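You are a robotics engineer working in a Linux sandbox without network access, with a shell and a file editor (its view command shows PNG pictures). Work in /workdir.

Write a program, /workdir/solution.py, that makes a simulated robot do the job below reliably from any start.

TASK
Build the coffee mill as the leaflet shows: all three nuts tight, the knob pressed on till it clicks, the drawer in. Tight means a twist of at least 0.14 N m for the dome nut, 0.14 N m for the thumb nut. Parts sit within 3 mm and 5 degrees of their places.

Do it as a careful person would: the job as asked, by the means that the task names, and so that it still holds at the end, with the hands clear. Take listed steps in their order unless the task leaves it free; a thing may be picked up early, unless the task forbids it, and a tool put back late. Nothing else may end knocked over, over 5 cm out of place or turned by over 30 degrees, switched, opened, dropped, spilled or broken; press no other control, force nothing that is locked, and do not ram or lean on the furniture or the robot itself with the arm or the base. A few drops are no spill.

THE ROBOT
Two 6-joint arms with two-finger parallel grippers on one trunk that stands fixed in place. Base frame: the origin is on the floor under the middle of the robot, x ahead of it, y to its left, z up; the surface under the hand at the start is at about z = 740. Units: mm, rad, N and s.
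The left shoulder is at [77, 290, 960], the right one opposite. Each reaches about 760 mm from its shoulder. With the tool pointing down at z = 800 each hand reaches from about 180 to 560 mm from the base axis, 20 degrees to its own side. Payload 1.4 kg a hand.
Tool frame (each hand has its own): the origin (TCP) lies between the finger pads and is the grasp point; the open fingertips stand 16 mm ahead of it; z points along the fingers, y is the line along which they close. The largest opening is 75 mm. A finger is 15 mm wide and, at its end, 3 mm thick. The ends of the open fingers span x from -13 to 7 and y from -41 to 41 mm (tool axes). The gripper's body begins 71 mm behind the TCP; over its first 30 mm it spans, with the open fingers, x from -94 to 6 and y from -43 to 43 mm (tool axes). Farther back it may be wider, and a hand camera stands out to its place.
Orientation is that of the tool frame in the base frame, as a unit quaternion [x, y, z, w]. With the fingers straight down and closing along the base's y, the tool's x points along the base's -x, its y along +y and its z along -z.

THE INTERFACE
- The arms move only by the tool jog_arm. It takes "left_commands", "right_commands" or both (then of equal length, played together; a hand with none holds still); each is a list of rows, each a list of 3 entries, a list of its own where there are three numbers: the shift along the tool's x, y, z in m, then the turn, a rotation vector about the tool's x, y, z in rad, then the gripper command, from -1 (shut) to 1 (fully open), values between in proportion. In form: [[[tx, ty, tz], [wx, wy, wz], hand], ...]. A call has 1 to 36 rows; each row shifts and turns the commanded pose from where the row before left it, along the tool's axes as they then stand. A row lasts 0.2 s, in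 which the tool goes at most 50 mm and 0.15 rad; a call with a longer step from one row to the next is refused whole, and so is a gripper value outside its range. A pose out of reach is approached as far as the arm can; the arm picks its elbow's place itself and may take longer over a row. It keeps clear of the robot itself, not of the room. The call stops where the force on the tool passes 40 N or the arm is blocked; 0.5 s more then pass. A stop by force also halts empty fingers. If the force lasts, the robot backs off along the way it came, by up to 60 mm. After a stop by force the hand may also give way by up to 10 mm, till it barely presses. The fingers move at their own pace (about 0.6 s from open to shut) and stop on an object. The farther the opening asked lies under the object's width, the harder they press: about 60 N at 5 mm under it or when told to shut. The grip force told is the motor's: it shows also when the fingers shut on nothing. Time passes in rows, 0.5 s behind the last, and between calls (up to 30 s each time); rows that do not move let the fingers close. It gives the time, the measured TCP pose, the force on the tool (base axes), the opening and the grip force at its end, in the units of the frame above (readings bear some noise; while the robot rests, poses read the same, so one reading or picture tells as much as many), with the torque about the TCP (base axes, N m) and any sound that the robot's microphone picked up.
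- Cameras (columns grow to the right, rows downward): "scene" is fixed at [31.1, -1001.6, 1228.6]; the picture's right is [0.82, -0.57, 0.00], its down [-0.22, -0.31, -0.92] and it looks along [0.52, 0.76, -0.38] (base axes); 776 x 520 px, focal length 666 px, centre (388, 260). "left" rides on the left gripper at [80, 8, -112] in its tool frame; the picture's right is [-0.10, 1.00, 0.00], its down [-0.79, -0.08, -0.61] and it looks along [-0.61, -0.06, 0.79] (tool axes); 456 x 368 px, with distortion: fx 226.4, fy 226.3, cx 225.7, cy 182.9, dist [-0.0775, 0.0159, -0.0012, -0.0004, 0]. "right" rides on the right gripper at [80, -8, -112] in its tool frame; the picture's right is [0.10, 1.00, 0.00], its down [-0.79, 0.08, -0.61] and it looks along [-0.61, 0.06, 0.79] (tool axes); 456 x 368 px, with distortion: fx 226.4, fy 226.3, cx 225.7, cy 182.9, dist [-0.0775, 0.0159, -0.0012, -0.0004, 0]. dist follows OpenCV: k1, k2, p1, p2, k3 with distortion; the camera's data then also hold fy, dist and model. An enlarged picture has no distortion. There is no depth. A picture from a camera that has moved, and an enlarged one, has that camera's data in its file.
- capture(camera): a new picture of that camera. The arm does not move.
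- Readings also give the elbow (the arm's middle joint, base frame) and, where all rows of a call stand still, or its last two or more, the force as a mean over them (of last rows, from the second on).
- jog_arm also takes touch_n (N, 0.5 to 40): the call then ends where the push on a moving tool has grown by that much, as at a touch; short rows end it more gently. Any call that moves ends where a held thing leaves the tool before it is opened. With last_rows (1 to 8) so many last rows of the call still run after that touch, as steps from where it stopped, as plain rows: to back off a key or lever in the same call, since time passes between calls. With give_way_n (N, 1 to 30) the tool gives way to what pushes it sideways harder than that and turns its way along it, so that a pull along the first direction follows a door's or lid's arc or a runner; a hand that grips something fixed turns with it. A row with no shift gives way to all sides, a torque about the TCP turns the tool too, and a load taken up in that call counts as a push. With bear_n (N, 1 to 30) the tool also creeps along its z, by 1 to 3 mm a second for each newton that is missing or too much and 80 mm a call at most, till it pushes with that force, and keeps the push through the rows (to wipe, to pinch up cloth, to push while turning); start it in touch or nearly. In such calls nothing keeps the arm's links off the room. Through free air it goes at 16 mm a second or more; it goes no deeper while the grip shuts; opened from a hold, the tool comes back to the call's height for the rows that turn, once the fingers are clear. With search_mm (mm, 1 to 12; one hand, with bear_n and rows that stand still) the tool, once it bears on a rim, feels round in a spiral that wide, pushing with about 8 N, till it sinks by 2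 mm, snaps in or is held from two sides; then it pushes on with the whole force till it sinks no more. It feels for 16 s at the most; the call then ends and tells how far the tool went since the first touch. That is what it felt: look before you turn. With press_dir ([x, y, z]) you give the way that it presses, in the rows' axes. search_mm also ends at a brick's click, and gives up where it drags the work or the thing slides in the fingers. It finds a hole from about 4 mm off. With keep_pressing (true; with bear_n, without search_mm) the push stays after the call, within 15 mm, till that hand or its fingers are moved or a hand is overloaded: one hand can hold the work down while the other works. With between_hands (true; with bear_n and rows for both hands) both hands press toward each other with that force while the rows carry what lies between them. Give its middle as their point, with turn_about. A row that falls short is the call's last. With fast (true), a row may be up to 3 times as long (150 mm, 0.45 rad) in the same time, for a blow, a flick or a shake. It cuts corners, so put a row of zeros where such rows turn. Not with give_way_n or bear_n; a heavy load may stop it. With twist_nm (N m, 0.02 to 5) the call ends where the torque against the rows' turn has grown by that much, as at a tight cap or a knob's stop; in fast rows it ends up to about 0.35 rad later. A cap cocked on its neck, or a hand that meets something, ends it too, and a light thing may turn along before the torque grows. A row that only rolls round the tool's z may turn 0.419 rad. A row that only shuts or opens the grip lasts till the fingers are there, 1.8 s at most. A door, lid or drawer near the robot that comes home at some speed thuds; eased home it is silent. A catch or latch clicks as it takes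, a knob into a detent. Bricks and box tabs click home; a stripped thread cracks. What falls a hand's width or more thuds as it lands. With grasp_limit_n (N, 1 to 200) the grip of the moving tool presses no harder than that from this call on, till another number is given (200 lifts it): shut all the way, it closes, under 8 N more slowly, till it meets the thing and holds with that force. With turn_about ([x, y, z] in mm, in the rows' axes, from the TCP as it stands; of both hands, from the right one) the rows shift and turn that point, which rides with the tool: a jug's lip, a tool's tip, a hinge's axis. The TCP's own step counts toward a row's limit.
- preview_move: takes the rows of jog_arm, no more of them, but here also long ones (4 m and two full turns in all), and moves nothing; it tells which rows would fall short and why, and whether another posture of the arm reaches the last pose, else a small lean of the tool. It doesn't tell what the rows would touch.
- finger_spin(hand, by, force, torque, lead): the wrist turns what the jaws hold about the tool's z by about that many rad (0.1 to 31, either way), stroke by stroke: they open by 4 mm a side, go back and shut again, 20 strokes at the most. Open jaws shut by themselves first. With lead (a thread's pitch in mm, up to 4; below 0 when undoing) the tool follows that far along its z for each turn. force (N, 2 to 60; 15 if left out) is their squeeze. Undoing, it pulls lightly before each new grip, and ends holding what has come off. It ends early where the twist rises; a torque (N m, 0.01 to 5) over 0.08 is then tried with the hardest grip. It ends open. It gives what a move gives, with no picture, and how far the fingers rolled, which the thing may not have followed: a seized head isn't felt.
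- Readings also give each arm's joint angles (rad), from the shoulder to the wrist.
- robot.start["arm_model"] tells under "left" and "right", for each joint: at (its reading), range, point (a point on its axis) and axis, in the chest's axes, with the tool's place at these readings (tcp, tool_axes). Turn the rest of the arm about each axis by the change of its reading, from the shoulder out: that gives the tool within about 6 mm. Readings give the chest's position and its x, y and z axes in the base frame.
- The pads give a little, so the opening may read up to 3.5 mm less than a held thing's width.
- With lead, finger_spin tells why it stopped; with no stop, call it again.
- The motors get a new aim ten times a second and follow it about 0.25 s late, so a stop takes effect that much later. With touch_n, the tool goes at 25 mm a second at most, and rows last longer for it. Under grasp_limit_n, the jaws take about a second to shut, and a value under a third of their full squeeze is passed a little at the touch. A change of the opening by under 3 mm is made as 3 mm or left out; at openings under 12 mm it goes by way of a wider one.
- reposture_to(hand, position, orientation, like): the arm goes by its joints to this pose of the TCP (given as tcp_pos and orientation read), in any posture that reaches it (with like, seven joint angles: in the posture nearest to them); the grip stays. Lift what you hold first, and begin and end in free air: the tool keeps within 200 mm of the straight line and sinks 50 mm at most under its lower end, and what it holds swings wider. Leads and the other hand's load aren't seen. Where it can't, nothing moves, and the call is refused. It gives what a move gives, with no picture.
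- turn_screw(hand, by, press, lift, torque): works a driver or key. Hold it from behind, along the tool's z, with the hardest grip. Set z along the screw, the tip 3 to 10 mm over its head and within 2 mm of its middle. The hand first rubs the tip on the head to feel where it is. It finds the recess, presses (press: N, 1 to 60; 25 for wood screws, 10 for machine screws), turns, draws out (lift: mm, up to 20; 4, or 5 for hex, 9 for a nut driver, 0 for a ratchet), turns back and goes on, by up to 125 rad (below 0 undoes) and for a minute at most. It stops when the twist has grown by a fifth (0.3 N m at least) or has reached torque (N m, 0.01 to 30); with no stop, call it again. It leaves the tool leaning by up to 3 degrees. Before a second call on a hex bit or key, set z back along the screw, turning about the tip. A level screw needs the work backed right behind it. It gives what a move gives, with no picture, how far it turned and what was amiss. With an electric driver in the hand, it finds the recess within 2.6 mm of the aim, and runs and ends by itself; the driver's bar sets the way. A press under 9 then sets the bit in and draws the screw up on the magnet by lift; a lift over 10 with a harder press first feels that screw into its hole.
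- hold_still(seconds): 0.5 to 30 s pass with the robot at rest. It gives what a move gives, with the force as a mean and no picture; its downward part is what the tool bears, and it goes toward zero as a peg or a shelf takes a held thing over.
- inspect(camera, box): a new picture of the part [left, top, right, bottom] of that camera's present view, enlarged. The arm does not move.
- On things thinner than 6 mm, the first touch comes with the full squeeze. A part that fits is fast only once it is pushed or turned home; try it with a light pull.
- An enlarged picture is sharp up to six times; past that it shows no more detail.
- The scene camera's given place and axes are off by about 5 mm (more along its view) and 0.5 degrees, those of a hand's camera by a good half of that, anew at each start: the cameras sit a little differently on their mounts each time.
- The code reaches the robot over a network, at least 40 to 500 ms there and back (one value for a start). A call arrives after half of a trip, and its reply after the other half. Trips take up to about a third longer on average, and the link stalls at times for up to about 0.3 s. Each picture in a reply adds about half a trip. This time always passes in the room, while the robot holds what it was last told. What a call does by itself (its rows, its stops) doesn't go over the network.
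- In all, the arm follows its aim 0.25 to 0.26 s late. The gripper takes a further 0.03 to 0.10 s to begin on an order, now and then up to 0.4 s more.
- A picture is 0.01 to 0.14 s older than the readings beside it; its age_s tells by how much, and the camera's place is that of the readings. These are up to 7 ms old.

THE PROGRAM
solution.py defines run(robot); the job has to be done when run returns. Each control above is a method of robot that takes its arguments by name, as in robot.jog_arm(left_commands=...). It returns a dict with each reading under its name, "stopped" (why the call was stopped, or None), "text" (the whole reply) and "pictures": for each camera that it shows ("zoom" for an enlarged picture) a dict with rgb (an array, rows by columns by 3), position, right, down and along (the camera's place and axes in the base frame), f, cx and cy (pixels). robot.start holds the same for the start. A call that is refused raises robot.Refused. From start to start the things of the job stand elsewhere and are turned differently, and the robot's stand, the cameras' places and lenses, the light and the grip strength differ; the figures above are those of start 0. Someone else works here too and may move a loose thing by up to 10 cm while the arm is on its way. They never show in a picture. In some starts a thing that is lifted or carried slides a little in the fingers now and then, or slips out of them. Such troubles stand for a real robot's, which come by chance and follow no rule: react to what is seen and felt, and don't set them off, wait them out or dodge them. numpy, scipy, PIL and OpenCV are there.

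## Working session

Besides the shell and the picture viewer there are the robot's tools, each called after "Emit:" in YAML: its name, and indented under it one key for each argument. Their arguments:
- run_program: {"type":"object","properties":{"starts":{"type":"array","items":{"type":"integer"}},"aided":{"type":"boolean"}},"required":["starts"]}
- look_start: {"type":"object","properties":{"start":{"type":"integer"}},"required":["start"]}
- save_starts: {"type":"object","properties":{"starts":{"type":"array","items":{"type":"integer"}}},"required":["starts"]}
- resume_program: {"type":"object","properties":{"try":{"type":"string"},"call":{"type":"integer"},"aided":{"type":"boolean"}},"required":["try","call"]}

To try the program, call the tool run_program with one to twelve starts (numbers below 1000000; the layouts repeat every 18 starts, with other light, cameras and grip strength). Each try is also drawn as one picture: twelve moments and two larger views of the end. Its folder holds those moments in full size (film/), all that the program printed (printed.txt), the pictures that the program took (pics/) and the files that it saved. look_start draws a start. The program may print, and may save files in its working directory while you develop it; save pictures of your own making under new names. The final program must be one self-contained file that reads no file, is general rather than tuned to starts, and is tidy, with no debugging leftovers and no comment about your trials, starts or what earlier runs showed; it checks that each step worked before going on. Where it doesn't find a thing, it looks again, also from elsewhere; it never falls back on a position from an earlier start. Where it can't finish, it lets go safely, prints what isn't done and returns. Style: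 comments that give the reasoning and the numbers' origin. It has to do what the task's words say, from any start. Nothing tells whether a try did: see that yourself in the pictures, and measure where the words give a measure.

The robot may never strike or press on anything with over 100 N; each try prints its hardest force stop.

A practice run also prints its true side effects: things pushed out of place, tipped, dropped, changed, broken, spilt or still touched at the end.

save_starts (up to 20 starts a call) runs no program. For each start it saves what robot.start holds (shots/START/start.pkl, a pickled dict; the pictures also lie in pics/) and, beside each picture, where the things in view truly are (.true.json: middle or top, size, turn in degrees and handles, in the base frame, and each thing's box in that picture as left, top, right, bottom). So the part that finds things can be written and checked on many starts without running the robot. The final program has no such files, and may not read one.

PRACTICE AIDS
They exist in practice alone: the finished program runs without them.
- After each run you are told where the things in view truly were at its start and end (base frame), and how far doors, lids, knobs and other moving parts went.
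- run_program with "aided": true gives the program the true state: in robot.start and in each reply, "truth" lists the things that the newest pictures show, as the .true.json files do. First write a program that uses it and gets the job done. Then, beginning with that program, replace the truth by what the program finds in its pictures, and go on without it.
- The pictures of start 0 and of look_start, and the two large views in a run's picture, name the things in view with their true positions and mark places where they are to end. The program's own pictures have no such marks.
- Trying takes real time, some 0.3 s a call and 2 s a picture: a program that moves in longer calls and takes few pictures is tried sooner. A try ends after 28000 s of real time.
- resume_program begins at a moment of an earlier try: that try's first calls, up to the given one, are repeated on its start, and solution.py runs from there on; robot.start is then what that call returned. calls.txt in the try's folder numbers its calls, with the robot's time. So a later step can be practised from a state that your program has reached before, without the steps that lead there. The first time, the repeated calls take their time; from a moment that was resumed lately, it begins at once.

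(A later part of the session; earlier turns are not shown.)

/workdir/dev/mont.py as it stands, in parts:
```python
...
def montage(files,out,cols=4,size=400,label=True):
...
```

```bash
cd /workdir && cat src/30_arm.py src/40_eyes.py dev/e1.py dev/rec.py dev/build.py
```

```text
# ---------------------------------------------------------------------------------------------
# The arms
# ---------------------------------------------------------------------------------------------

class Chain:
    """An arm's kinematics as the robot tells them: a turning base, three joints that bend in one
    plane, a wrist that swings sideways, and the roll."""

    JOINTS = [0, 1, 3, 4, 5, 6]     # the third of the seven listed joints is locked

    def __init__(self, start, side):
        model = start["arm_model"][side]
        chest = np.array(start["chest position"])
        self.zero = np.array(model["at"])[self.JOINTS]
        self.low, self.high = np.array(model["range"])[self.JOINTS].T
        self.pivots = np.array(model["point"])[self.JOINTS] + chest
        self.axes = unit(np.array(model["axis"])[self.JOINTS])
        self.tool = pose(model["tcp"] + chest,
                         Rotation.from_matrix(np.transpose(model["tool_axes"])).as_matrix())
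        self.base = self.pivots[0]
        self.sense = np.sign(self.axes[0, 2])       # which way the base joint counts
        along = np.linalg.lstsq(np.c_[self.axes[5], -self.axes[4]],
                                self.pivots[4] - self.pivots[5], rcond=None)[0][0]
        self.wrist = apply(inv(self.tool), self.pivots[5] + along * self.axes[5])  # last two meet
        self.shoulder = np.array([norm((self.pivots[1] - self.base)[:2]), self.pivots[1, 2]])
        self.lengths = norm(np.diff([*self.pivots[1:4], apply(self.tool, self.wrist)], axis=0))
        self.origin = np.zeros(6)
        self.origin = self.zero - self.solve(self.tool)

    def frames(self, q):
        """The tool's pose, and each joint's axis and pivot, and the turn of the link before it."""
        R, t = np.eye(3), np.zeros(3)
        axes, pivots, turns = [], [], []
        for axis, pivot, angle in zip(self.axes, self.pivots, q - self.zero):
            axes.append(R @ axis)
            pivots.append(R @ pivot + t)
            turns.append(R)
            R = R @ rot(axis * angle)
            t = pivots[-1] - R @ pivot
        return pose(t, R) @ self.tool, np.array(axes), np.array(pivots), turns

    def forward(self, q):
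        return self.frames(q)[0]

    def jacobian(self, q):
        T, axes, pivots, _ = self.frames(q)
        return lever(axes, pivots, T[:3, 3])

    def solve(self, T):
        """Joint angles, elbow up, for a pose or an array of poses; NaN where out of reach."""
        wrist = T[..., :3, :3] @ self.wrist + T[..., :3, 3]
        flat = wrist[..., :2] - self.base[:2]
        yaw = np.arctan2(flat[..., 1], flat[..., 0])
        out = np.stack([np.cos(yaw), np.sin(yaw), 0 * yaw], -1)
        left = np.cross(EZ, out)
        x, z = T[..., :3, 0], T[..., :3, 2]
        lean = np.arctan2(np.sum(z * out, -1), -z[..., 2])
        swing = np.arcsin(np.clip(np.sum(z * left, -1), -1, 1))
        back = -out * np.cos(lean)[..., None] - EZ * np.sin(lean)[..., None]
        roll = np.arctan2(np.sum(np.cross(back, x) * z, -1), np.sum(back * x, -1))
        upper, fore, last = self.lengths
        r = norm(flat) - self.shoulder[0] - last * np.sin(lean)
        h = wrist[..., 2] - self.shoulder[1] + last * np.cos(lean)
        span = np.hypot(r, h)
        with np.errstate(invalid="ignore"):
            bend = np.arccos((span ** 2 - upper ** 2 - fore ** 2) / (2 * upper * fore))
        stoop = np.arctan2(r, h) - np.arctan2(fore * np.sin(bend), upper + fore * np.cos(bend))
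        return self.origin + np.stack([self.sense * yaw, stoop, bend, np.pi - lean - stoop - bend,
                                       -self.sense * swing, self.sense * roll], -1)

    def margin(self, q):
        """How far the joints are from their stops; a stretched elbow counts as a stop."""
        room = np.minimum(q - self.low, self.high - q)
        room[..., 2] -= 0.15
        return np.nan_to_num(room.min(-1), nan=-1.0)


class Drift:
    """Learns how the hand's true pose differs from its readings: a Gaussian process over crooked
    links, joint offsets, sag and backlash, with a smooth rest."""

    REST = np.diag(np.square([0.6] * 3 + [0.002] * 3))      # what the physical terms leave over
    NOISE = np.diag(np.square([0.25] * 3 + [0.0008] * 3))
    MASSES = (0.8, 1.0, 0.6, 0.4, 0.9)                      # kg at joints 2 to 6, roughly

    def __init__(self, chain):
        self.chain = chain
        self.samples = []
        self.weights = None

    def features(self, q, slack):
        """Change of the tool's pose for one standard deviation of each unknown."""
        T, axes, pivots, turns = self.chain.frames(q)
        tcp = T[:3, 3]
        J = lever(axes, pivots, tcp)
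        loads = np.array(self.MASSES)[:, None] * [0, 0, -9.81e-3]
        torques = [axes[j] @ np.cross(pivots[1:] - pivots[j], loads)[j:].sum(0) for j in range(6)]
        columns = [J * [0.01, 0.01, 0.015, 0.03, 0.03, 0.04], J * torques * 0.004,
                   J * slack * 0.0015]
        for R, pivot, turn in zip(turns + [T[:3, :3]], [*pivots, tcp], [0.015] + [0.005] * 6):
            columns += [lever(R.T, pivot, tcp) * turn, np.vstack([R, 0 * R]) * 1.5]
        return np.hstack(columns)

    def nearness(self, a, b):
        return np.exp(-np.sum((a[:, None] - b[None]) ** 2, -1) / (2 * 0.35 ** 2))

    def covariance(self, qs, features):
        stacked = np.vstack(features)
        return (stacked @ stacked.T + np.kron(self.nearness(qs, qs), self.REST)
                + np.kron(np.eye(len(qs)), self.NOISE))

    def learn(self, q, slack, error, covariance):
        self.samples.append((q, self.features(q, slack), error, covariance))
        if len(self.samples) > 60:          # keep the wide-ranging first ones and the latest
            del self.samples[15]
        qs, features, errors, covariances = zip(*self.samples)
        self.qs = np.array(qs)
        gains = np.linalg.solve(self.covariance(self.qs, features) + block_diag(*covariances),
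                                np.concatenate(errors))
        self.weights = np.vstack(features).T @ gains
        self.rests = gains.reshape(-1, 6) @ self.REST

    def error(self, q, slack):
        if self.weights is None:
            return np.zeros(6)
        return (self.features(q, slack) @ self.weights
                + self.nearness(q[None], self.qs)[0] @ self.rests)


class Arm:
    """One arm, moved to true poses in spite of its soft joints.

    Each joint sticks until its command is a friction band ahead of it. So commands are led by that
    band in the direction each joint has to go. The robot takes only relative rows, so the command
    it holds is tracked here, and corrected, like the band, by how far the joints really went."""

    BAND = np.array([0.005, 0.021, 0.018, 0.014, 0.013, 0.015])     # rad, typical lag of each joint
    SCATTER = np.array([0.002, 0.004, 0.004, 0.003, 0.002, 0.002])  # rad, from stick and slip
    OPEN = 75.0

    def __init__(self, robot, side):
        self.robot, self.side = robot, side
        self.chain = Chain(robot.start, side)
        self.drift = Drift(self.chain)
        self.slack = np.zeros(6)        # the side each joint's backlash is on, -1 to 1
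        self.opening = self.OPEN        # as commanded, in mm
        self.read(robot.start)
        self.command = self.q.copy()
        self.band = self.BAND.copy()
        self.doubt = np.array([np.diag([b, b / 4]) ** 2 for b in self.BAND])    # of command, band
        self.given_mount = inv(self.told) @ View(robot.start["pictures"][side]).given
        self.mount = self.given_mount   # the camera's true pose on the hand

    def read(self, reply):
        def value(name):
            return reply[f"{self.side}_{name}"]

        self.reply = reply
        self.q = np.array(value("joint angles"))[Chain.JOINTS]
        self.stand_at(pose(value("tcp_pos"), Rotation.from_quat(value("orientation")).as_matrix()))
        self.width = value("grip_width")
        self.force = np.array(value("wrist_force"))

    def stand_at(self, told):
        """Take the angles from a pose reading, which is told more finely than they are."""
        self.told = told
        self.q = self.q + np.linalg.solve(self.chain.jacobian(self.q),
                                          change_between(self.chain.forward(self.q), told))

    @property
    def T(self):
        """The tool's true pose."""
        return nudged(self.told, self.drift.error(self.q, self.slack))

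    def true_pose(self, q):
        return nudged(self.chain.forward(q), self.drift.error(q, self.slack))

    def angles(self, T, margin=0.02):
        """The joint readings at which the tool truly stands at T."""
        q = self.chain.solve(T)
        if np.isnan(q).any():
            q = self.chain.solve(shifted(T, 15 * unit(self.chain.pivots[1] - T[:3, 3])))
        for _ in range(3):
            if np.isnan(q).any():
                break
            q = q + np.linalg.solve(self.chain.jacobian(q), change_between(self.true_pose(q), T))
        if self.chain.margin(q) < margin:
            raise Trouble(f"a pose is out of the {self.side} arm's reach")
        return q

    def lost_track(self):
        """After a stop or a call that steers by itself the command is only known to be nearby."""
        self.command = self.q.copy()
        self.doubt[:, 0, 0] = (1.5 * self.BAND) ** 2
        self.doubt[:, 0, 1] = self.doubt[:, 1, 0] = 0

    def rows(self, commands):
        """Rows through the joint commands, split where a step would be over the limits."""
        rows, at, q = [], self.chain.forward(self.command), self.command
        grip = float(np.clip(2 * self.opening / self.OPEN - 1, -1, 1))
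        for goal in commands:
            whole = inv(at) @ self.chain.forward(goal)
            count = int(max(norm(whole[:3, 3]) / 45, norm(rotvec(whole[:3, :3])) / 0.135)) + 1
            for part in np.linspace(q, goal, count + 1)[1:]:
                to = self.chain.forward(part)
                step = inv(at) @ to
                rows.append([(step[:3, 3] / 1000).tolist(), rotvec(step[:3, :3]).tolist(), grip])
                at = to
            q = goal
        return rows

    def play(self, commands, free=True, **options):
        """Command the joints through a list of angles; gives why the robot stopped, or None.

        With free, the arm touches nothing, so its lag tells of the command and the band."""
        commands = np.clip(commands, self.chain.low + 0.002, self.chain.high - 0.002)
        rows, start = self.rows(commands), self.q
        for first in range(0, len(rows), 36):
            self.read(self.robot.jog_arm(**{f"{self.side}_commands": rows[first:first + 36]},
                                         **options))
            if self.reply["stopped"]:
                break
        expected, way = start, np.zeros(6)
        for command in commands:
            step = np.clip(expected, command - self.band, command + self.band) - expected
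            expected, way = expected + step, np.where(step != 0, np.sign(step), way)
        moved = self.q - start
        far = np.abs(commands - start).max(0) > self.band + 0.01
        self.slack = np.where(far, way, np.clip(self.slack + moved / 0.0015, -1, 1))
        if self.reply["stopped"] or "out of reach" in self.reply["text"]:
            self.lost_track()
            return self.reply["stopped"] or "out of reach"
        travel = np.abs(commands[-1] - self.command)
        self.command = commands[-1].copy()
        self.doubt[:, 0, 0] += (0.01 * travel + 0.003 * travel.max()) ** 2 + 0.001 ** 2
        if free:
            self.learn_lag(commands, expected, way, moved)
        return None

    def learn_lag(self, commands, expected, way, moved):
        """A Kalman filter for each joint on its command and its band."""
        for j in range(6):
            sign = way[j] or (np.sign(moved[j]) if abs(moved[j]) > 0.002 else 0)
            if not sign:
                continue
            if not way[j]:          # it slipped although its command seemed inside the band
                expected[j] = sign * ((sign * commands[:, j]).max() - self.band[j])
            h, P = np.array([1.0, -sign]), self.doubt[j]
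            gain = P @ h / (h @ P @ h + self.SCATTER[j] ** 2)
            correction = gain * (self.q[j] - expected[j])
            self.command[j] += correction[0]
            self.band[j] = np.clip(self.band[j] + correction[1], *self.BAND[j] * np.array([0.5, 1.6]))
            self.doubt[j] = P - np.outer(gain, h @ P) + np.diag([0, (self.BAND[j] / 50) ** 2])

    def led(self, path):
        """The commands that drag the joints along a path."""
        path = np.array(path)
        ahead = path[np.minimum(np.arange(len(path)) + 1, len(path) - 1)]
        behind = np.vstack([self.q, self.q, path])[:len(path)]
        return path + self.band * np.clip((ahead - behind) / 0.002, -1, 1)

    def follow(self, path, **options):
        """Go along a path of joint angles, one a row, then ease the joints so they don't creep."""
        commands = self.led(path)
        rest = path[-1] + 0.3 * (commands[-1] - path[-1])
        return self.play([*commands, commands[-1], rest], **options)

    def line_to(self, T, speed):
        """Joint angles along a straight line to T, at a speed in mm/s."""
        start = self.T
        change = change_between(start, T)
        count = int(max(norm(change[:3]), 200 * norm(change[3:])) / (0.2 * speed)) + 1
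        return [self.angles(nudged(start, change * (i + 1) / count), 0.0) for i in range(count)]

    def sweep_to(self, stations, pace=1.0):
        """Joint angles through the stations, gently started and ended."""
        stations = np.array([self.q, *stations])
        fine = np.vstack([self.q] + [np.linspace(a, b, 9)[1:]
                                     for a, b in zip(stations, stations[1:])])
        poses = [self.chain.forward(q) for q in fine]
        changes = np.array([change_between(a, b) for a, b in zip(poses, poses[1:])])
        # In rows, at a little under the 50 mm and 0.15 rad that a row may take.
        cost = np.r_[0, np.cumsum(np.maximum(norm(changes[:, :3]) / 42,
                                             norm(changes[:, 3:]) / 0.125) + 1e-6)] / pace
        count = int(cost[-1]) + 3
        speeds = np.minimum(np.minimum(np.arange(count), np.arange(count)[::-1]) * 0.4 + 0.3, 1)
        at = np.cumsum(speeds) / speeds.sum() * cost[-1]
        return np.transpose([np.interp(at, cost, column) for column in fine.T])

    def settle(self, T, within=0.5, point=(0, 0, 0), tries=6):
        """Bring the tool to T, until the given point of it is within so many mm sideways."""
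        for _ in range(tries):
            now = self.T
            miss = apply(T, point) - apply(now, point)
            if (norm(miss[:2]) < within and abs(miss[2]) < 1 + within
                    and norm(change_between(now, T)[3:]) < 0.01 + 0.004 * within):
                return True
            goal = self.angles(T)
            self.follow([goal])
        return False


# ---------------------------------------------------------------------------------------------
# Looking
# ---------------------------------------------------------------------------------------------

class Eyes:
    """Takes pictures and puts them into the table's frame."""

    def __init__(self, robot):
        self.robot = robot
        self.map = TableMap()
        self.scene = View(robot.start["pictures"]["scene"])

    def enlarged(self, camera, wide, points, margin=0.0, most=6.0):
        """An enlarged picture round the points, from a camera that hasn't moved since wide."""
        pixels = wide.project(np.reshape(points, (-1, 3)))
        middle = (pixels.min(0) + pixels.max(0)) / 2
        size = np.ptp(pixels, axis=0) + 2 * margin * wide.scale_at(np.mean(points, 0))
        half = wide.size * np.clip((size / wide.size).max(), 1 / most, 1) / 2
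        middle = np.clip(middle, half, wide.size - half)
        box = [int(round(v)) for v in (*(middle - half), *(middle + half))]
        view = View(self.robot.inspect(camera=camera, box=box)["pictures"]["zoom"])
        view.T = wide.T @ inv(wide.given) @ view.given
        if wide.blind.any():
            grid = np.stack(np.meshgrid(*(np.arange(0, n + 3, 4) for n in view.size)), -1)
            covered = sample(wide.blind.astype(np.float32),
                             wide.project(view.eye + 100 * view.rays(grid)))
            view.blind = cv2.warpAffine(covered, np.array([[4.0, 0, 0], [0, 4.0, 0]]),
                                        tuple(map(int, view.size))) > 0.5
        return view

    def scene_tiles(self):
        """Enlarged pictures of all of the table that the scene camera sees."""
        area = self.map.points[60:500:10, 60:-60:10].reshape(-1, 3).astype(float)
        pixels = self.scene.project(area)
        inside = self.scene.shows(pixels, 0)
        area, pixels = area[inside], pixels[inside]
        cell = np.floor(3 * (pixels - pixels.min(0)) / (np.ptp(pixels, axis=0) + 1)) @ [1, 3]
        return [self.enlarged("scene", self.scene, area[cell == k], 25, 3.5)
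                for k in range(9) if np.sum(cell == k) > 20]

    def capture(self, arm):
        view = View(self.robot.capture(camera=arm.side)["pictures"][arm.side])
        # The joints creep a little after a move; the picture's data tell where they are now.
        arm.stand_at(view.given @ inv(arm.given_mount))
        view.T = arm.T @ arm.mount
        view.blind = hand_mask(view, arm)
        return view

    def look(self, arm):
        """A picture from the hand, which also refreshes the knowledge of the hand's true pose."""
        view = self.capture(arm)
        for doubt in (8, 45)[len(arm.drift.samples) < 4:]:
            covariance = self.map.locate(view, doubt)
            if covariance is not None:
                self.teach(arm, view, arm.told, arm.q, arm.slack, covariance)
                break
        return view

    @staticmethod
    def teach(arm, view, told, q, slack, covariance):
        tool = view.T @ inv(arm.mount)
        carry = np.hstack([np.eye(6)[:, :3], lever(np.eye(3), view.eye, tool[:3, 3])])
        arm.drift.learn(q, slack, change_between(told, tool), carry @ covariance @ carry.T)

    def square_up(self, shots, tiles):
        """Correct the scene camera's pose, and so the map, by located pictures from the hands.

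        A tilt of that camera warps the map in a way no hand picture agrees with; shift, turn and
        scale of the map follow from the arms' readings. shots: (arm, view, told, q, slack)."""
        scene, start = self.scene, self.scene.T
        spots = [scene.project(view.matches[0]) for _, view, *_ in shots]
        shots_of = {arm: [i for i, shot in enumerate(shots) if shot[0] is arm] for arm, *_ in shots}
        order = [i for indices in shots_of.values() for i in indices]
        prior = block_diag(np.diag(1 / np.square([6.0] * 3 + [0.009] * 3)), *(
            np.linalg.inv(arm.drift.covariance(
                np.array([shots[i][3] for i in indices]),
                [arm.drift.features(*shots[i][3:]) for i in indices]))
            for arm, indices in shots_of.items()))
        errors = np.array([change_between(start, scene.T)] + [
            change_between(shots[i][2], shots[i][1].T @ inv(shots[i][0].mount)) for i in order])
        for _ in range(5):
            H, pull = prior.copy(), prior @ errors.ravel()
            for k, i in enumerate(order, 1):
                arm, view, told = shots[i][:3]
                miss, J = slopes(lambda d: view.project(
                    scene.on_level(spots[i], T=nudged(start, errors[0] + d[:6])),
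                    nudged(told, errors[k] + d[6:]) @ arm.mount) - view.matches[1],
                    np.tile(POSE_STEPS, 2))
                weight = 1 / (1 + (norm(miss) / 0.5) ** 2) / 0.3 ** 2
                index = np.r_[0:6, 6 * k:6 * k + 6]
                H[np.ix_(index, index)] += np.einsum("n,nai,naj->ij", weight, J, J)
                pull[index] += np.einsum("n,nai,na->i", weight, J, miss)
            errors -= np.linalg.solve(H, pull).reshape(-1, 6)
        scene.T = nudged(start, errors[0])
        for tile in tiles:
            tile.T = scene.T @ inv(scene.given) @ tile.given
        for k, i in enumerate(order, 1):
            arm, view, told = shots[i][:3]
            view.T = nudged(told, errors[k]) @ arm.mount
def hand_mask(view, arm): return view.blind
PARK = np.array([-1.3, 0.1, 1.6, 1.4, 1.57, 0])
SURVEY = [(-0.7, 0.4, 1.45, 1.29, 1.57, 0.3), (-0.45, 0.8, 1.0, 1.2, 1.45, 0.6), (0, 0.85, 0.9, 1.25, 1.7, -0.5), (0.45, 0.8, 0.95, 1.25, 1.57, 0), (0.6, 0.35, 1.5, 1.3, 1.4, -0.3), (0, 0.15, 1.65, 1.45, 1.7, 0)]
def run(robot):
    robot = Recorder(robot); truth = robot.start['truth']
    arms = {s: Arm(robot, s) for s in ('left', 'right')}; eyes = Eyes(robot); saved = []
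    try:
        for a in arms.values(): a.follow(a.sweep_to([PARK]))
        tiles = eyes.scene_tiles(); eyes.map.draw(tiles); shots = []
        for a, sg in ((arms['left'], 1), (arms['right'], -1)):
            for q in SURVEY:
                a.follow(a.sweep_to([np.array(q)]))
                t0 = _time.process_time(); v = eyes.capture(a); pred = v.T; cov = eyes.map.locate(v, 45)
                dbg(a.side, cov is not None and len(v.matches[0]), change_between(pred, v.T) * [1, 1, 1, 57, 57, 57], _time.process_time() - t0, (inv(pose(a.reply[a.side + '_tcp_pos'], Rotation.from_quat(a.reply[a.side + '_orientation']).as_matrix())) @ v.given)[:3, 3])
                if cov is not None:
                    shots.append((a, v, a.told, a.q, a.slack)); eyes.teach(a, v, a.told, a.q, a.slack, cov); v.cov = cov
            a.follow(a.sweep_to([PARK]))
        eyes.square_up(shots, tiles); dbg('scene', change_between(eyes.scene.given, eyes.scene.T) * [1, 1, 1, 57, 57, 57]); eyes.map.draw(tiles)
        for a in arms.values(): a.drift.samples = []
        for a, v, *rest in shots:
            eyes.teach(a, v, *rest, v.cov); saved.append(('survey_' + a.side, strip(v)))
        for t in tiles: saved.append(('tile', strip(t)))
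        box = [t for t in truth if t['name'] == 'mill box'][0]
        def shot(a, T, name, pts, margin, settle=False):
            try: q = a.angles(T, 0.05)
            except Trouble: return dbg('no', name)
            hi = lambda q: q - np.array([0, 0.3, 0, 0, 0, 0]) * (a.chain.forward(q)[2, 3] < 890)
            a.follow(a.sweep_to([hi(a.q), hi(q), q] if abs(q - a.q).max() > 0.3 else [q]))
            if settle:
                for i in range(4):
                    dbg('   settle', change_between(T, a.T) * [1, 1, 1, 57, 57, 57], (a.q - q) * 1000, a.band * 1000)
                    a.follow([a.angles(T)])
            pred = a.T; v = eyes.look(a)
            dbg(name, len(getattr(v, 'matches', [[]])[0]), change_between(pred, v.T @ inv(a.mount)) * [1, 1, 1, 57, 57, 57])
            z = eyes.enlarged(a.side, v, pts, margin); saved.append((name + '_wide', strip(v))); saved.append((name, strip(z)))
        for sg, a in ((1, arms['left']), (-1, arms['right'])):
            for t in sorted(truth, key=lambda t: np.arctan2(t['centre'][1] - sg * 300, t['centre'][0] - 60) * -sg):
                c = np.array(t['centre']); 
                if (c[1] > 0) != (sg > 0): continue
                yaw = np.arctan2(c[1] - sg * 300, c[0] - 60); big = max(t['size']); name = t['name'].split()[-1] if 'nut' not in t['name'] else t['name'].split()[0]
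                near = norm((c - box['centre'])[:2]) < 230
                for k, (roll, lean) in enumerate(((-1.2, 0), (0, 0.0), (1.2, 0), (0, 0.55))):
                    z = max(t['foot_top_z'][1] + 55, 890 if near and lean else 0) + (big > 100) * 35
                    R = hand_axes(yaw + roll, lean); cam = R @ a.mount[:3, 3]
                    # put the part 15 degrees above the picture's middle
                    ray = R @ a.mount[:3, :3] @ unit(np.array([0, -0.3 - 0.3 * (lean > 0), 1])); eye = c - ray * (z + cam[2] - c[2]) / -ray[2]
                    shot(a, pose(eye - cam, R), f'{name}{k}', [c], big * 0.6, settle=k == 1)
            a.follow(a.sweep_to([a.q - [0, 0.3, 0, 0, 0, 0], PARK]))
    finally:
        pickle.dump((saved, robot.log, truth), open('log.pkl', 'wb'))
# ---- development only ----
import pickle, time as _time, sys as _sys
np.set_printoptions(precision=2, suppress=True, linewidth=200)
_OUT = None
def dbg(*a):
    global _OUT
    if _OUT is None: _OUT = open('out.txt', 'w')
    print(*a, file=_OUT, flush=True)
_KEYS = ('time', 'chest', 'tcp_pos', 'orientation', 'wrist_', 'grip_width', 'grasp_force', 'joint angles', 'elbow', 'mean force', 'joints allow')
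def extra(r):
    return ' | '.join(l for l in r['text'].split('\n') if not any(k in l[:28] for k in _KEYS))
class Recorder:
    def __init__(s, robot):
        s.robot = robot; s.start = robot.start; s.Refused = robot.Refused; s.n = 0; s.log = []; s.t = 0
    def __getattr__(s, name):
        f = getattr(s.robot, name)
        def call(**k):
            s.n += 1
            r = f(**k)
            s.t = r.get('time', s.t)
            s.log.append((s.n, name, k, {a: b for a, b in r.items() if a != 'pictures'}))
            return r
        return call
def strip(v):
    import copy
    v = copy.copy(v); v.cache = {}
    return dict(v.__dict__)
"""build.py [dev files...]: concatenate src into solution.py (+ dev additions) and dev/mill.py"""
import glob,sys
core=''.join(open(f).read() for f in sorted(glob.glob('/workdir/src/*.py')))
open('/workdir/dev/mill.py','w').write(core)
open('/workdir/solution.py','w').write(core+''.join('\n\n'+open(f).read() for f in sys.argv[1:]))
```

```bash
cd /workdir && cat dev/mont.py && ls runs/007_start16 runs/007_start16/pics | head -30 && cat runs/007_start4/out.txt | head -40 && python3 - <<'E'
import pickle
for s in (16,4):
    saved,log,truth=pickle.load(open(f'runs/007_start{s}/log.pkl','rb'))
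    print([n for n,_ in saved if not n.endswith('wide')])
    for t in truth: print(t)
E
```

```text
import sys
from PIL import Image, ImageDraw
def montage(files,out,cols=4,size=400,label=True):
    ims=[Image.open(f).convert('RGB') if isinstance(f,str) else Image.fromarray(f) for f in files]
    ims=[im.resize((int(im.width*size/max(im.size)),int(im.height*size/max(im.size))),Image.LANCZOS) for im in ims]
    w=max(i.width for i in ims); h=max(i.height for i in ims)
    rows=(len(ims)+cols-1)//cols
    M=Image.new('RGB',(w*cols,h*rows))
    for k,im in enumerate(ims):
        if label and isinstance(files[k],str): ImageDraw.Draw(im).text((3,3),files[k].split('/')[-1][:-4],fill=(255,255,0))
        M.paste(im,((k%cols)*w,(k//cols)*h))
    M.save(out)
if __name__=='__main__':
    montage(sys.argv[4:],sys.argv[1],int(sys.argv[2]),int(sys.argv[3]))
runs/007_start16:
calls.txt
film
film.png
log.pkl
out.txt
pics
printed.txt
solution.py

runs/007_start16/pics:
000_left.json
000_left.png
000_right.json
000_right.png
000_scene.json
000_scene.png
004_zoom.json
004_zoom.png
005_zoom.json
005_zoom.png
006_zoom.json
006_zoom.png
007_zoom.json
007_zoom.png
008_zoom.json
008_zoom.png
009_zoom.json
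009_zoom.png
010_zoom.json
left 58 [-18.    26.57   2.96  -1.17  -0.76  -1.28] 0.4415414689999999 [  80.87    7.83 -111.63]
left 92 [ -4.92 -11.69  -0.33  -0.42   0.24   0.15] 0.4483807150000001 [  81.25    8.1  -111.23]
left 121 [-14.83  -6.25  -4.88   0.08   0.4    0.93] 0.46688697400000034 [  80.41    6.76 -111.76]
left 148 [-10.82 -10.37 -20.07   0.29  -0.58   0.95] 0.45811809400000003 [  79.88    6.76 -111.48]
left 121 [ -5.21   4.24 -13.87  -0.84  -1.01   0.68] 0.44009187900000013 [  79.77    7.4  -111.24]
left 79 [ 7.52  2.92  8.74 -0.76  1.32  0.72] 0.5701661980000003 [  80.6     7.34 -111.34]
right 188 [-1.49 14.71  5.56  2.29  2.15  0.32] 0.4737273540000002 [  80.83   -7.3  -111.86]
right 140 [-2.73 -4.5  -5.23 -0.26 -0.2  -0.02] 0.4983340749999998 [  80.95   -7.55 -111.7 ]
right 140 [ 6.66  0.36  8.06 -0.35  0.18 -0.08] 0.42139999900000014 [  79.87   -7.11 -111.46]
right 88 [ 6.3   2.4   2.66 -0.79  0.66  0.23] 0.4457717849999998 [  79.63   -6.93 -111.46]
right 108 [ 4.    7.08  1.86 -0.98 -0.13 -0.54] 0.47057934800000023 [  79.6    -7.07 -111.4 ]
right 207 [ 1.21  1.65 -1.41  0.07  0.04  0.37] 0.5428525199999994 [  79.97   -6.71 -111.96]
scene [-19.06  -4.19  -3.74  -0.11  -0.56  -0.97]
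spindle0 26 [-0.76  1.95 -1.75 -0.23  0.16 -0.2 ]
   settle [-3.88 -1.44 -0.06 -0.06  0.48 -1.04] [ 5.23 -6.96  8.33  6.63  2.42 -7.72] [ 5.22 27.52 17.03 12.3  11.41 17.45]
   settle [ 0.13 -0.06 -0.51  0.12 -0.3   0.22] [-1.22 -4.13  4.5  -6.48  2.75  7.87] [ 5.23 27.69 17.4  12.25 11.41 17.36]
   settle [ 1.02  0.16 -0.24  0.13 -0.33  0.26] [-1.39 -1.89  0.95 -5.18  2.78  5.71] [ 5.23 27.75 17.48 13.19 11.41 17.93]
   settle [ 0.94  0.23 -0.37  0.13 -0.25  0.11] [-0.62 -0.43  0.42 -4.15  3.03  2.29] [ 5.23 27.71 17.48 13.74 11.41 18.12]
spindle1 63 [-1.59  0.02  1.44 -0.09  0.05 -0.16]
spindle2 73 [-1.17 -2.47  1.62 -0.    0.38  0.31]
spindle3 99 [-1.35  0.63  0.02 -0.17  0.44  0.11]
lid0 95 [-0.67 -0.32  0.41 -0.11  0.08 -0.08]
   settle [-2.96 -0.52 -8.81  0.51  0.76 -0.62] [  5.56  16.03  13.81 -18.11  10.93  -5.19] [ 5.18 27.02 17.43 14.04 11.13 17.75]
   settle [ 2.47  0.38  4.04  0.62 -0.6  -0.53] [ 2.06 -9.31 -3.71  0.85  8.81 -2.72] [ 5.54 25.16 17.41 14.04 11.21 18.23]
   settle [ 2.48  0.46  3.69  0.39 -0.71 -0.22] [-0.44 -9.74 -1.57 -2.48  4.63  0.71] [ 5.74 26.43 17.67 12.57 11.27 18.36]
   settle [-0.54 -0.13  2.26  0.3   0.17  0.02] [-0.06 -3.98 -2.49  8.63  6.    5.17] [ 5.89 26.81 17.67 11.91 11.38 17.95]
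lid1 21 [ 0.5   1.01  0.4  -0.22  0.25  0.04]
lid2 62 [-0.92  0.07 -0.47  0.1  -0.08  0.09]
lid3 42 [ 0.24  0.44  0.6  -0.15  0.02 -0.13]
no hopper0
no hopper1
no hopper2
hopper3 204 [-0.36 -0.27  0.64 -0.03  0.01 -0.05]
ring0 0 [ 0.53 -1.25  0.19 -0.1  -0.01  0.04]
   settle [ 0.18  0.44 -1.85  0.22 -0.25 -0.93] [  0.45   0.89   6.28 -10.87   4.77 -11.11] [ 5.98 27.11 18.42 13.97 11.53 17.83]
   settle [ 0.55 -0.09 -1.06  0.12 -0.13  0.55] [-2.47  2.22  0.68 -4.69  2.44 11.92] [ 5.98 27.11 18.45 14.14 11.55 17.69]
   settle [-1.59 -0.19 -0.19  0.05  0.44  0.31] [-0.69  2.1  -0.99  6.98 -0.06  5.65] [ 5.98 27.49 18.45 13.97 11.55 18.37]
   settle [-1.23 -0.2  -0.45  0.03  0.23  0.23] [0.09 0.61 1.95 1.53 0.17 4.45] [ 5.98 27.56 16.85 14.11 11.55 18.89]
ring1 33 [-0.85 -0.16  0.96  0.06  0.16 -0.05]
ring2 55 [-1.18  0.04  0.    0.17 -0.13  0.08]
['survey_left', 'survey_left', 'survey_left', 'survey_left', 'survey_left', 'survey_left', 'survey_right', 'survey_right', 'survey_right', 'survey_right', 'survey_right', 'survey_right', 'tile', 'tile', 'tile', 'tile', 'tile', 'tile', 'tile', 'tile', 'tile', 'lid0', 'lid1', 'lid2', 'lid3', 'spindle0', 'spindle3', 'burr0', 'burr1', 'burr2', 'burr3', 'crank0', 'crank1', 'crank2', 'crank3', 'dome0', 'dome1', 'dome2', 'dome3', 'sleeve0', 'sleeve1', 'sleeve2', 'sleeve3', 'thumb0', 'thumb1', 'thumb2', 'thumb3', 'box3', 'ring0', 'ring1', 'ring2', 'ring3', 'thumb0', 'thumb1', 'thumb2', 'thumb3', 'drawer0', 'drawer1', 'drawer2', 'drawer3', 'knob0', 'knob1', 'knob2', 'knob3']
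{'name': 'mill box', 'centre': [577.0, 100.0, 792.0], 'size': [150.0, 150.0, 104.0], 'yaw': 33.0, 'tilt': 0, 'foot_top_z': [740.0, 844.0]}
{'name': 'burr spindle', 'centre': [483.0, 558.0, 749.0], 'size': [30.0, 30.0, 135.0], 'yaw': 94.0, 'tilt': 95, 'foot_top_z': [726.0, 773.0]}
{'name': 'ring burr', 'centre': [457.0, 369.0, 756.0], 'size': [54.0, 54.0, 33.0], 'yaw': 1.0, 'tilt': 0, 'foot_top_z': [740.0, 773.0]}
{'name': 'mill hopper', 'centre': [676.0, 346.0, 771.0], 'size': [177.0, 85.0, 63.0], 'yaw': -88.0, 'tilt': 0, 'foot_top_z': [740.0, 803.0]}
{'name': 'hopper lid', 'centre': [330.0, 482.0, 748.0], 'size': [88.0, 88.0, 16.0], 'yaw': 140.0, 'tilt': 0, 'foot_top_z': [740.0, 756.0]}
{'name': 'spacer sleeve', 'centre': [273.0, 278.0, 746.0], 'size': [18.0, 18.0, 12.0], 'yaw': 26.0, 'tilt': 0, 'foot_top_z': [740.0, 752.0]}
{'name': 'grind setting ring', 'centre': [334.0, 155.0, 744.0], 'size': [33.0, 32.0, 8.0], 'yaw': 67.0, 'tilt': 0, 'foot_top_z': [740.0, 748.0]}
{'name': 'mill crank', 'centre': [353.0, 345.0, 752.0], 'size': [107.0, 22.0, 24.0], 'yaw': 75.0, 'tilt': 0, 'foot_top_z': [740.0, 764.0]}
{'name': 'grounds drawer', 'centre': [446.0, -158.0, 760.0], 'size': [112.0, 144.0, 41.0], 'yaw': 29.0, 'tilt': 0, 'foot_top_z': [740.0, 781.0]}
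{'name': 'thumb nut', 'centre': [416.0, 167.0, 746.0], 'size': [21.0, 21.0, 12.0], 'yaw': 137.0, 'tilt': 0, 'foot_top_z': [740.0, 752.0]}
{'name': 'thumb nut', 'centre': [366.0, 47.0, 746.0], 'size': [21.0, 21.0, 12.0], 'yaw': 96.0, 'tilt': 0, 'foot_top_z': [740.0, 752.0]}
{'name': 'dome nut', 'centre': [480.0, 262.0, 749.0], 'size': [21.0, 21.0, 18.0], 'yaw': -174.0, 'tilt': 0, 'foot_top_z': [740.0, 758.0]}
{'name': 'crank knob', 'centre': [300.0, -110.0, 753.0], 'size': [30.0, 30.0, 39.0], 'yaw': 169.0, 'tilt': 76, 'foot_top_z': [734.0, 773.0]}
['survey_left', 'survey_left', 'survey_left', 'survey_left', 'survey_left', 'survey_left', 'survey_right', 'survey_right', 'survey_right', 'survey_right', 'survey_right', 'survey_right', 'tile', 'tile', 'tile', 'tile', 'tile', 'tile', 'tile', 'tile', 'spindle0', 'spindle1', 'spindle2', 'spindle3', 'lid0', 'lid1', 'lid2', 'lid3', 'hopper3', 'ring0', 'ring1', 'ring2', 'ring3', 'box3', 'sleeve0', 'sleeve1', 'sleeve2', 'sleeve3', 'thumb0', 'thumb2', 'thumb3', 'thumb0', 'thumb1', 'thumb2', 'thumb3', 'crank0', 'crank1', 'crank2', 'crank3', 'drawer0', 'drawer3', 'burr0', 'burr1', 'burr2', 'burr3', 'dome0', 'dome1', 'dome2', 'dome3', 'knob0', 'knob1', 'knob2', 'knob3']
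{'name': 'mill box', 'centre': [602.0, 110.0, 792.0], 'size': [150.0, 150.0, 104.0], 'yaw': 65.0, 'tilt': 0, 'foot_top_z': [740.0, 844.0]}
{'name': 'burr spindle', 'centre': [244.0, 343.0, 749.0], 'size': [30.0, 30.0, 135.0], 'yaw': 170.0, 'tilt': 95, 'foot_top_z': [726.0, 773.0]}
{'name': 'ring burr', 'centre': [350.0, -82.0, 756.0], 'size': [54.0, 54.0, 33.0], 'yaw': 112.0, 'tilt': 0, 'foot_top_z': [740.0, 773.0]}
{'name': 'mill hopper', 'centre': [619.0, 350.0, 771.0], 'size': [177.0, 85.0, 63.0], 'yaw': 17.0, 'tilt': 0, 'foot_top_z': [740.0, 803.0]}
{'name': 'hopper lid', 'centre': [402.0, 364.0, 748.0], 'size': [88.0, 88.0, 16.0], 'yaw': -83.0, 'tilt': 0, 'foot_top_z': [740.0, 756.0]}
{'name': 'spacer sleeve', 'centre': [290.0, 194.0, 746.0], 'size': [18.0, 18.0, 12.0], 'yaw': 2.0, 'tilt': 0, 'foot_top_z': [740.0, 752.0]}
{'name': 'grind setting ring', 'centre': [361.0, 269.0, 744.0], 'size': [33.0, 32.0, 8.0], 'yaw': -31.0, 'tilt': 0, 'foot_top_z': [740.0, 748.0]}
{'name': 'mill crank', 'centre': [313.0, -201.0, 752.0], 'size': [107.0, 22.0, 24.0], 'yaw': -25.0, 'tilt': 0, 'foot_top_z': [740.0, 764.0]}
{'name': 'grounds drawer', 'centre': [516.0, -74.0, 760.0], 'size': [112.0, 144.0, 41.0], 'yaw': -81.0, 'tilt': 0, 'foot_top_z': [740.0, 781.0]}
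{'name': 'thumb nut', 'centre': [451.0, 44.0, 746.0], 'size': [21.0, 21.0, 12.0], 'yaw': 125.0, 'tilt': 0, 'foot_top_z': [740.0, 752.0]}
{'name': 'thumb nut', 'centre': [265.0, 77.0, 746.0], 'size': [21.0, 21.0, 12.0], 'yaw': 8.0, 'tilt': 0, 'foot_top_z': [740.0, 752.0]}
{'name': 'dome nut', 'centre': [404.0, -6.0, 749.0], 'size': [21.0, 21.0, 18.0], 'yaw': 144.0, 'tilt': 0, 'foot_top_z': [740.0, 758.0]}
{'name': 'crank knob', 'centre': [319.0, -4.0, 753.0], 'size': [30.0, 30.0, 39.0], 'yaw': 34.0, 'tilt': 76, 'foot_top_z': [734.0, 773.0]}
```

View /workdir/start0/pics/000_scene.png

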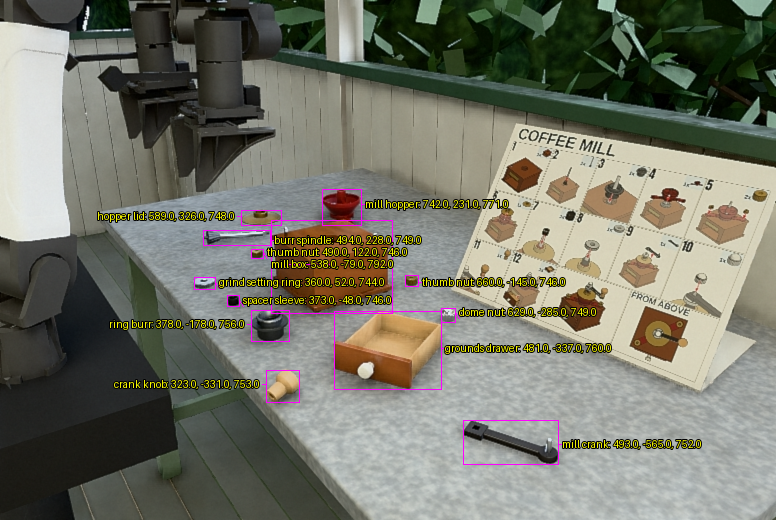

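```bash
cd /workdir && mkdir -p v && python3 - <<'E'
import pickle,sys
sys.path.insert(0,'dev')
from mont import montage
saved,log,truth=pickle.load(open('runs/007_start16/log.pkl','rb'))
ims=[d['rgb'] for n,d in saved if not n.endswith('wide') and n[:4] not in('surv','tile')]
montage(ims[:20],'v/a.png',4,400)
montage(ims[20:],'v/b.png',4,400)
print(len(ims))
E
```

```text
43
```

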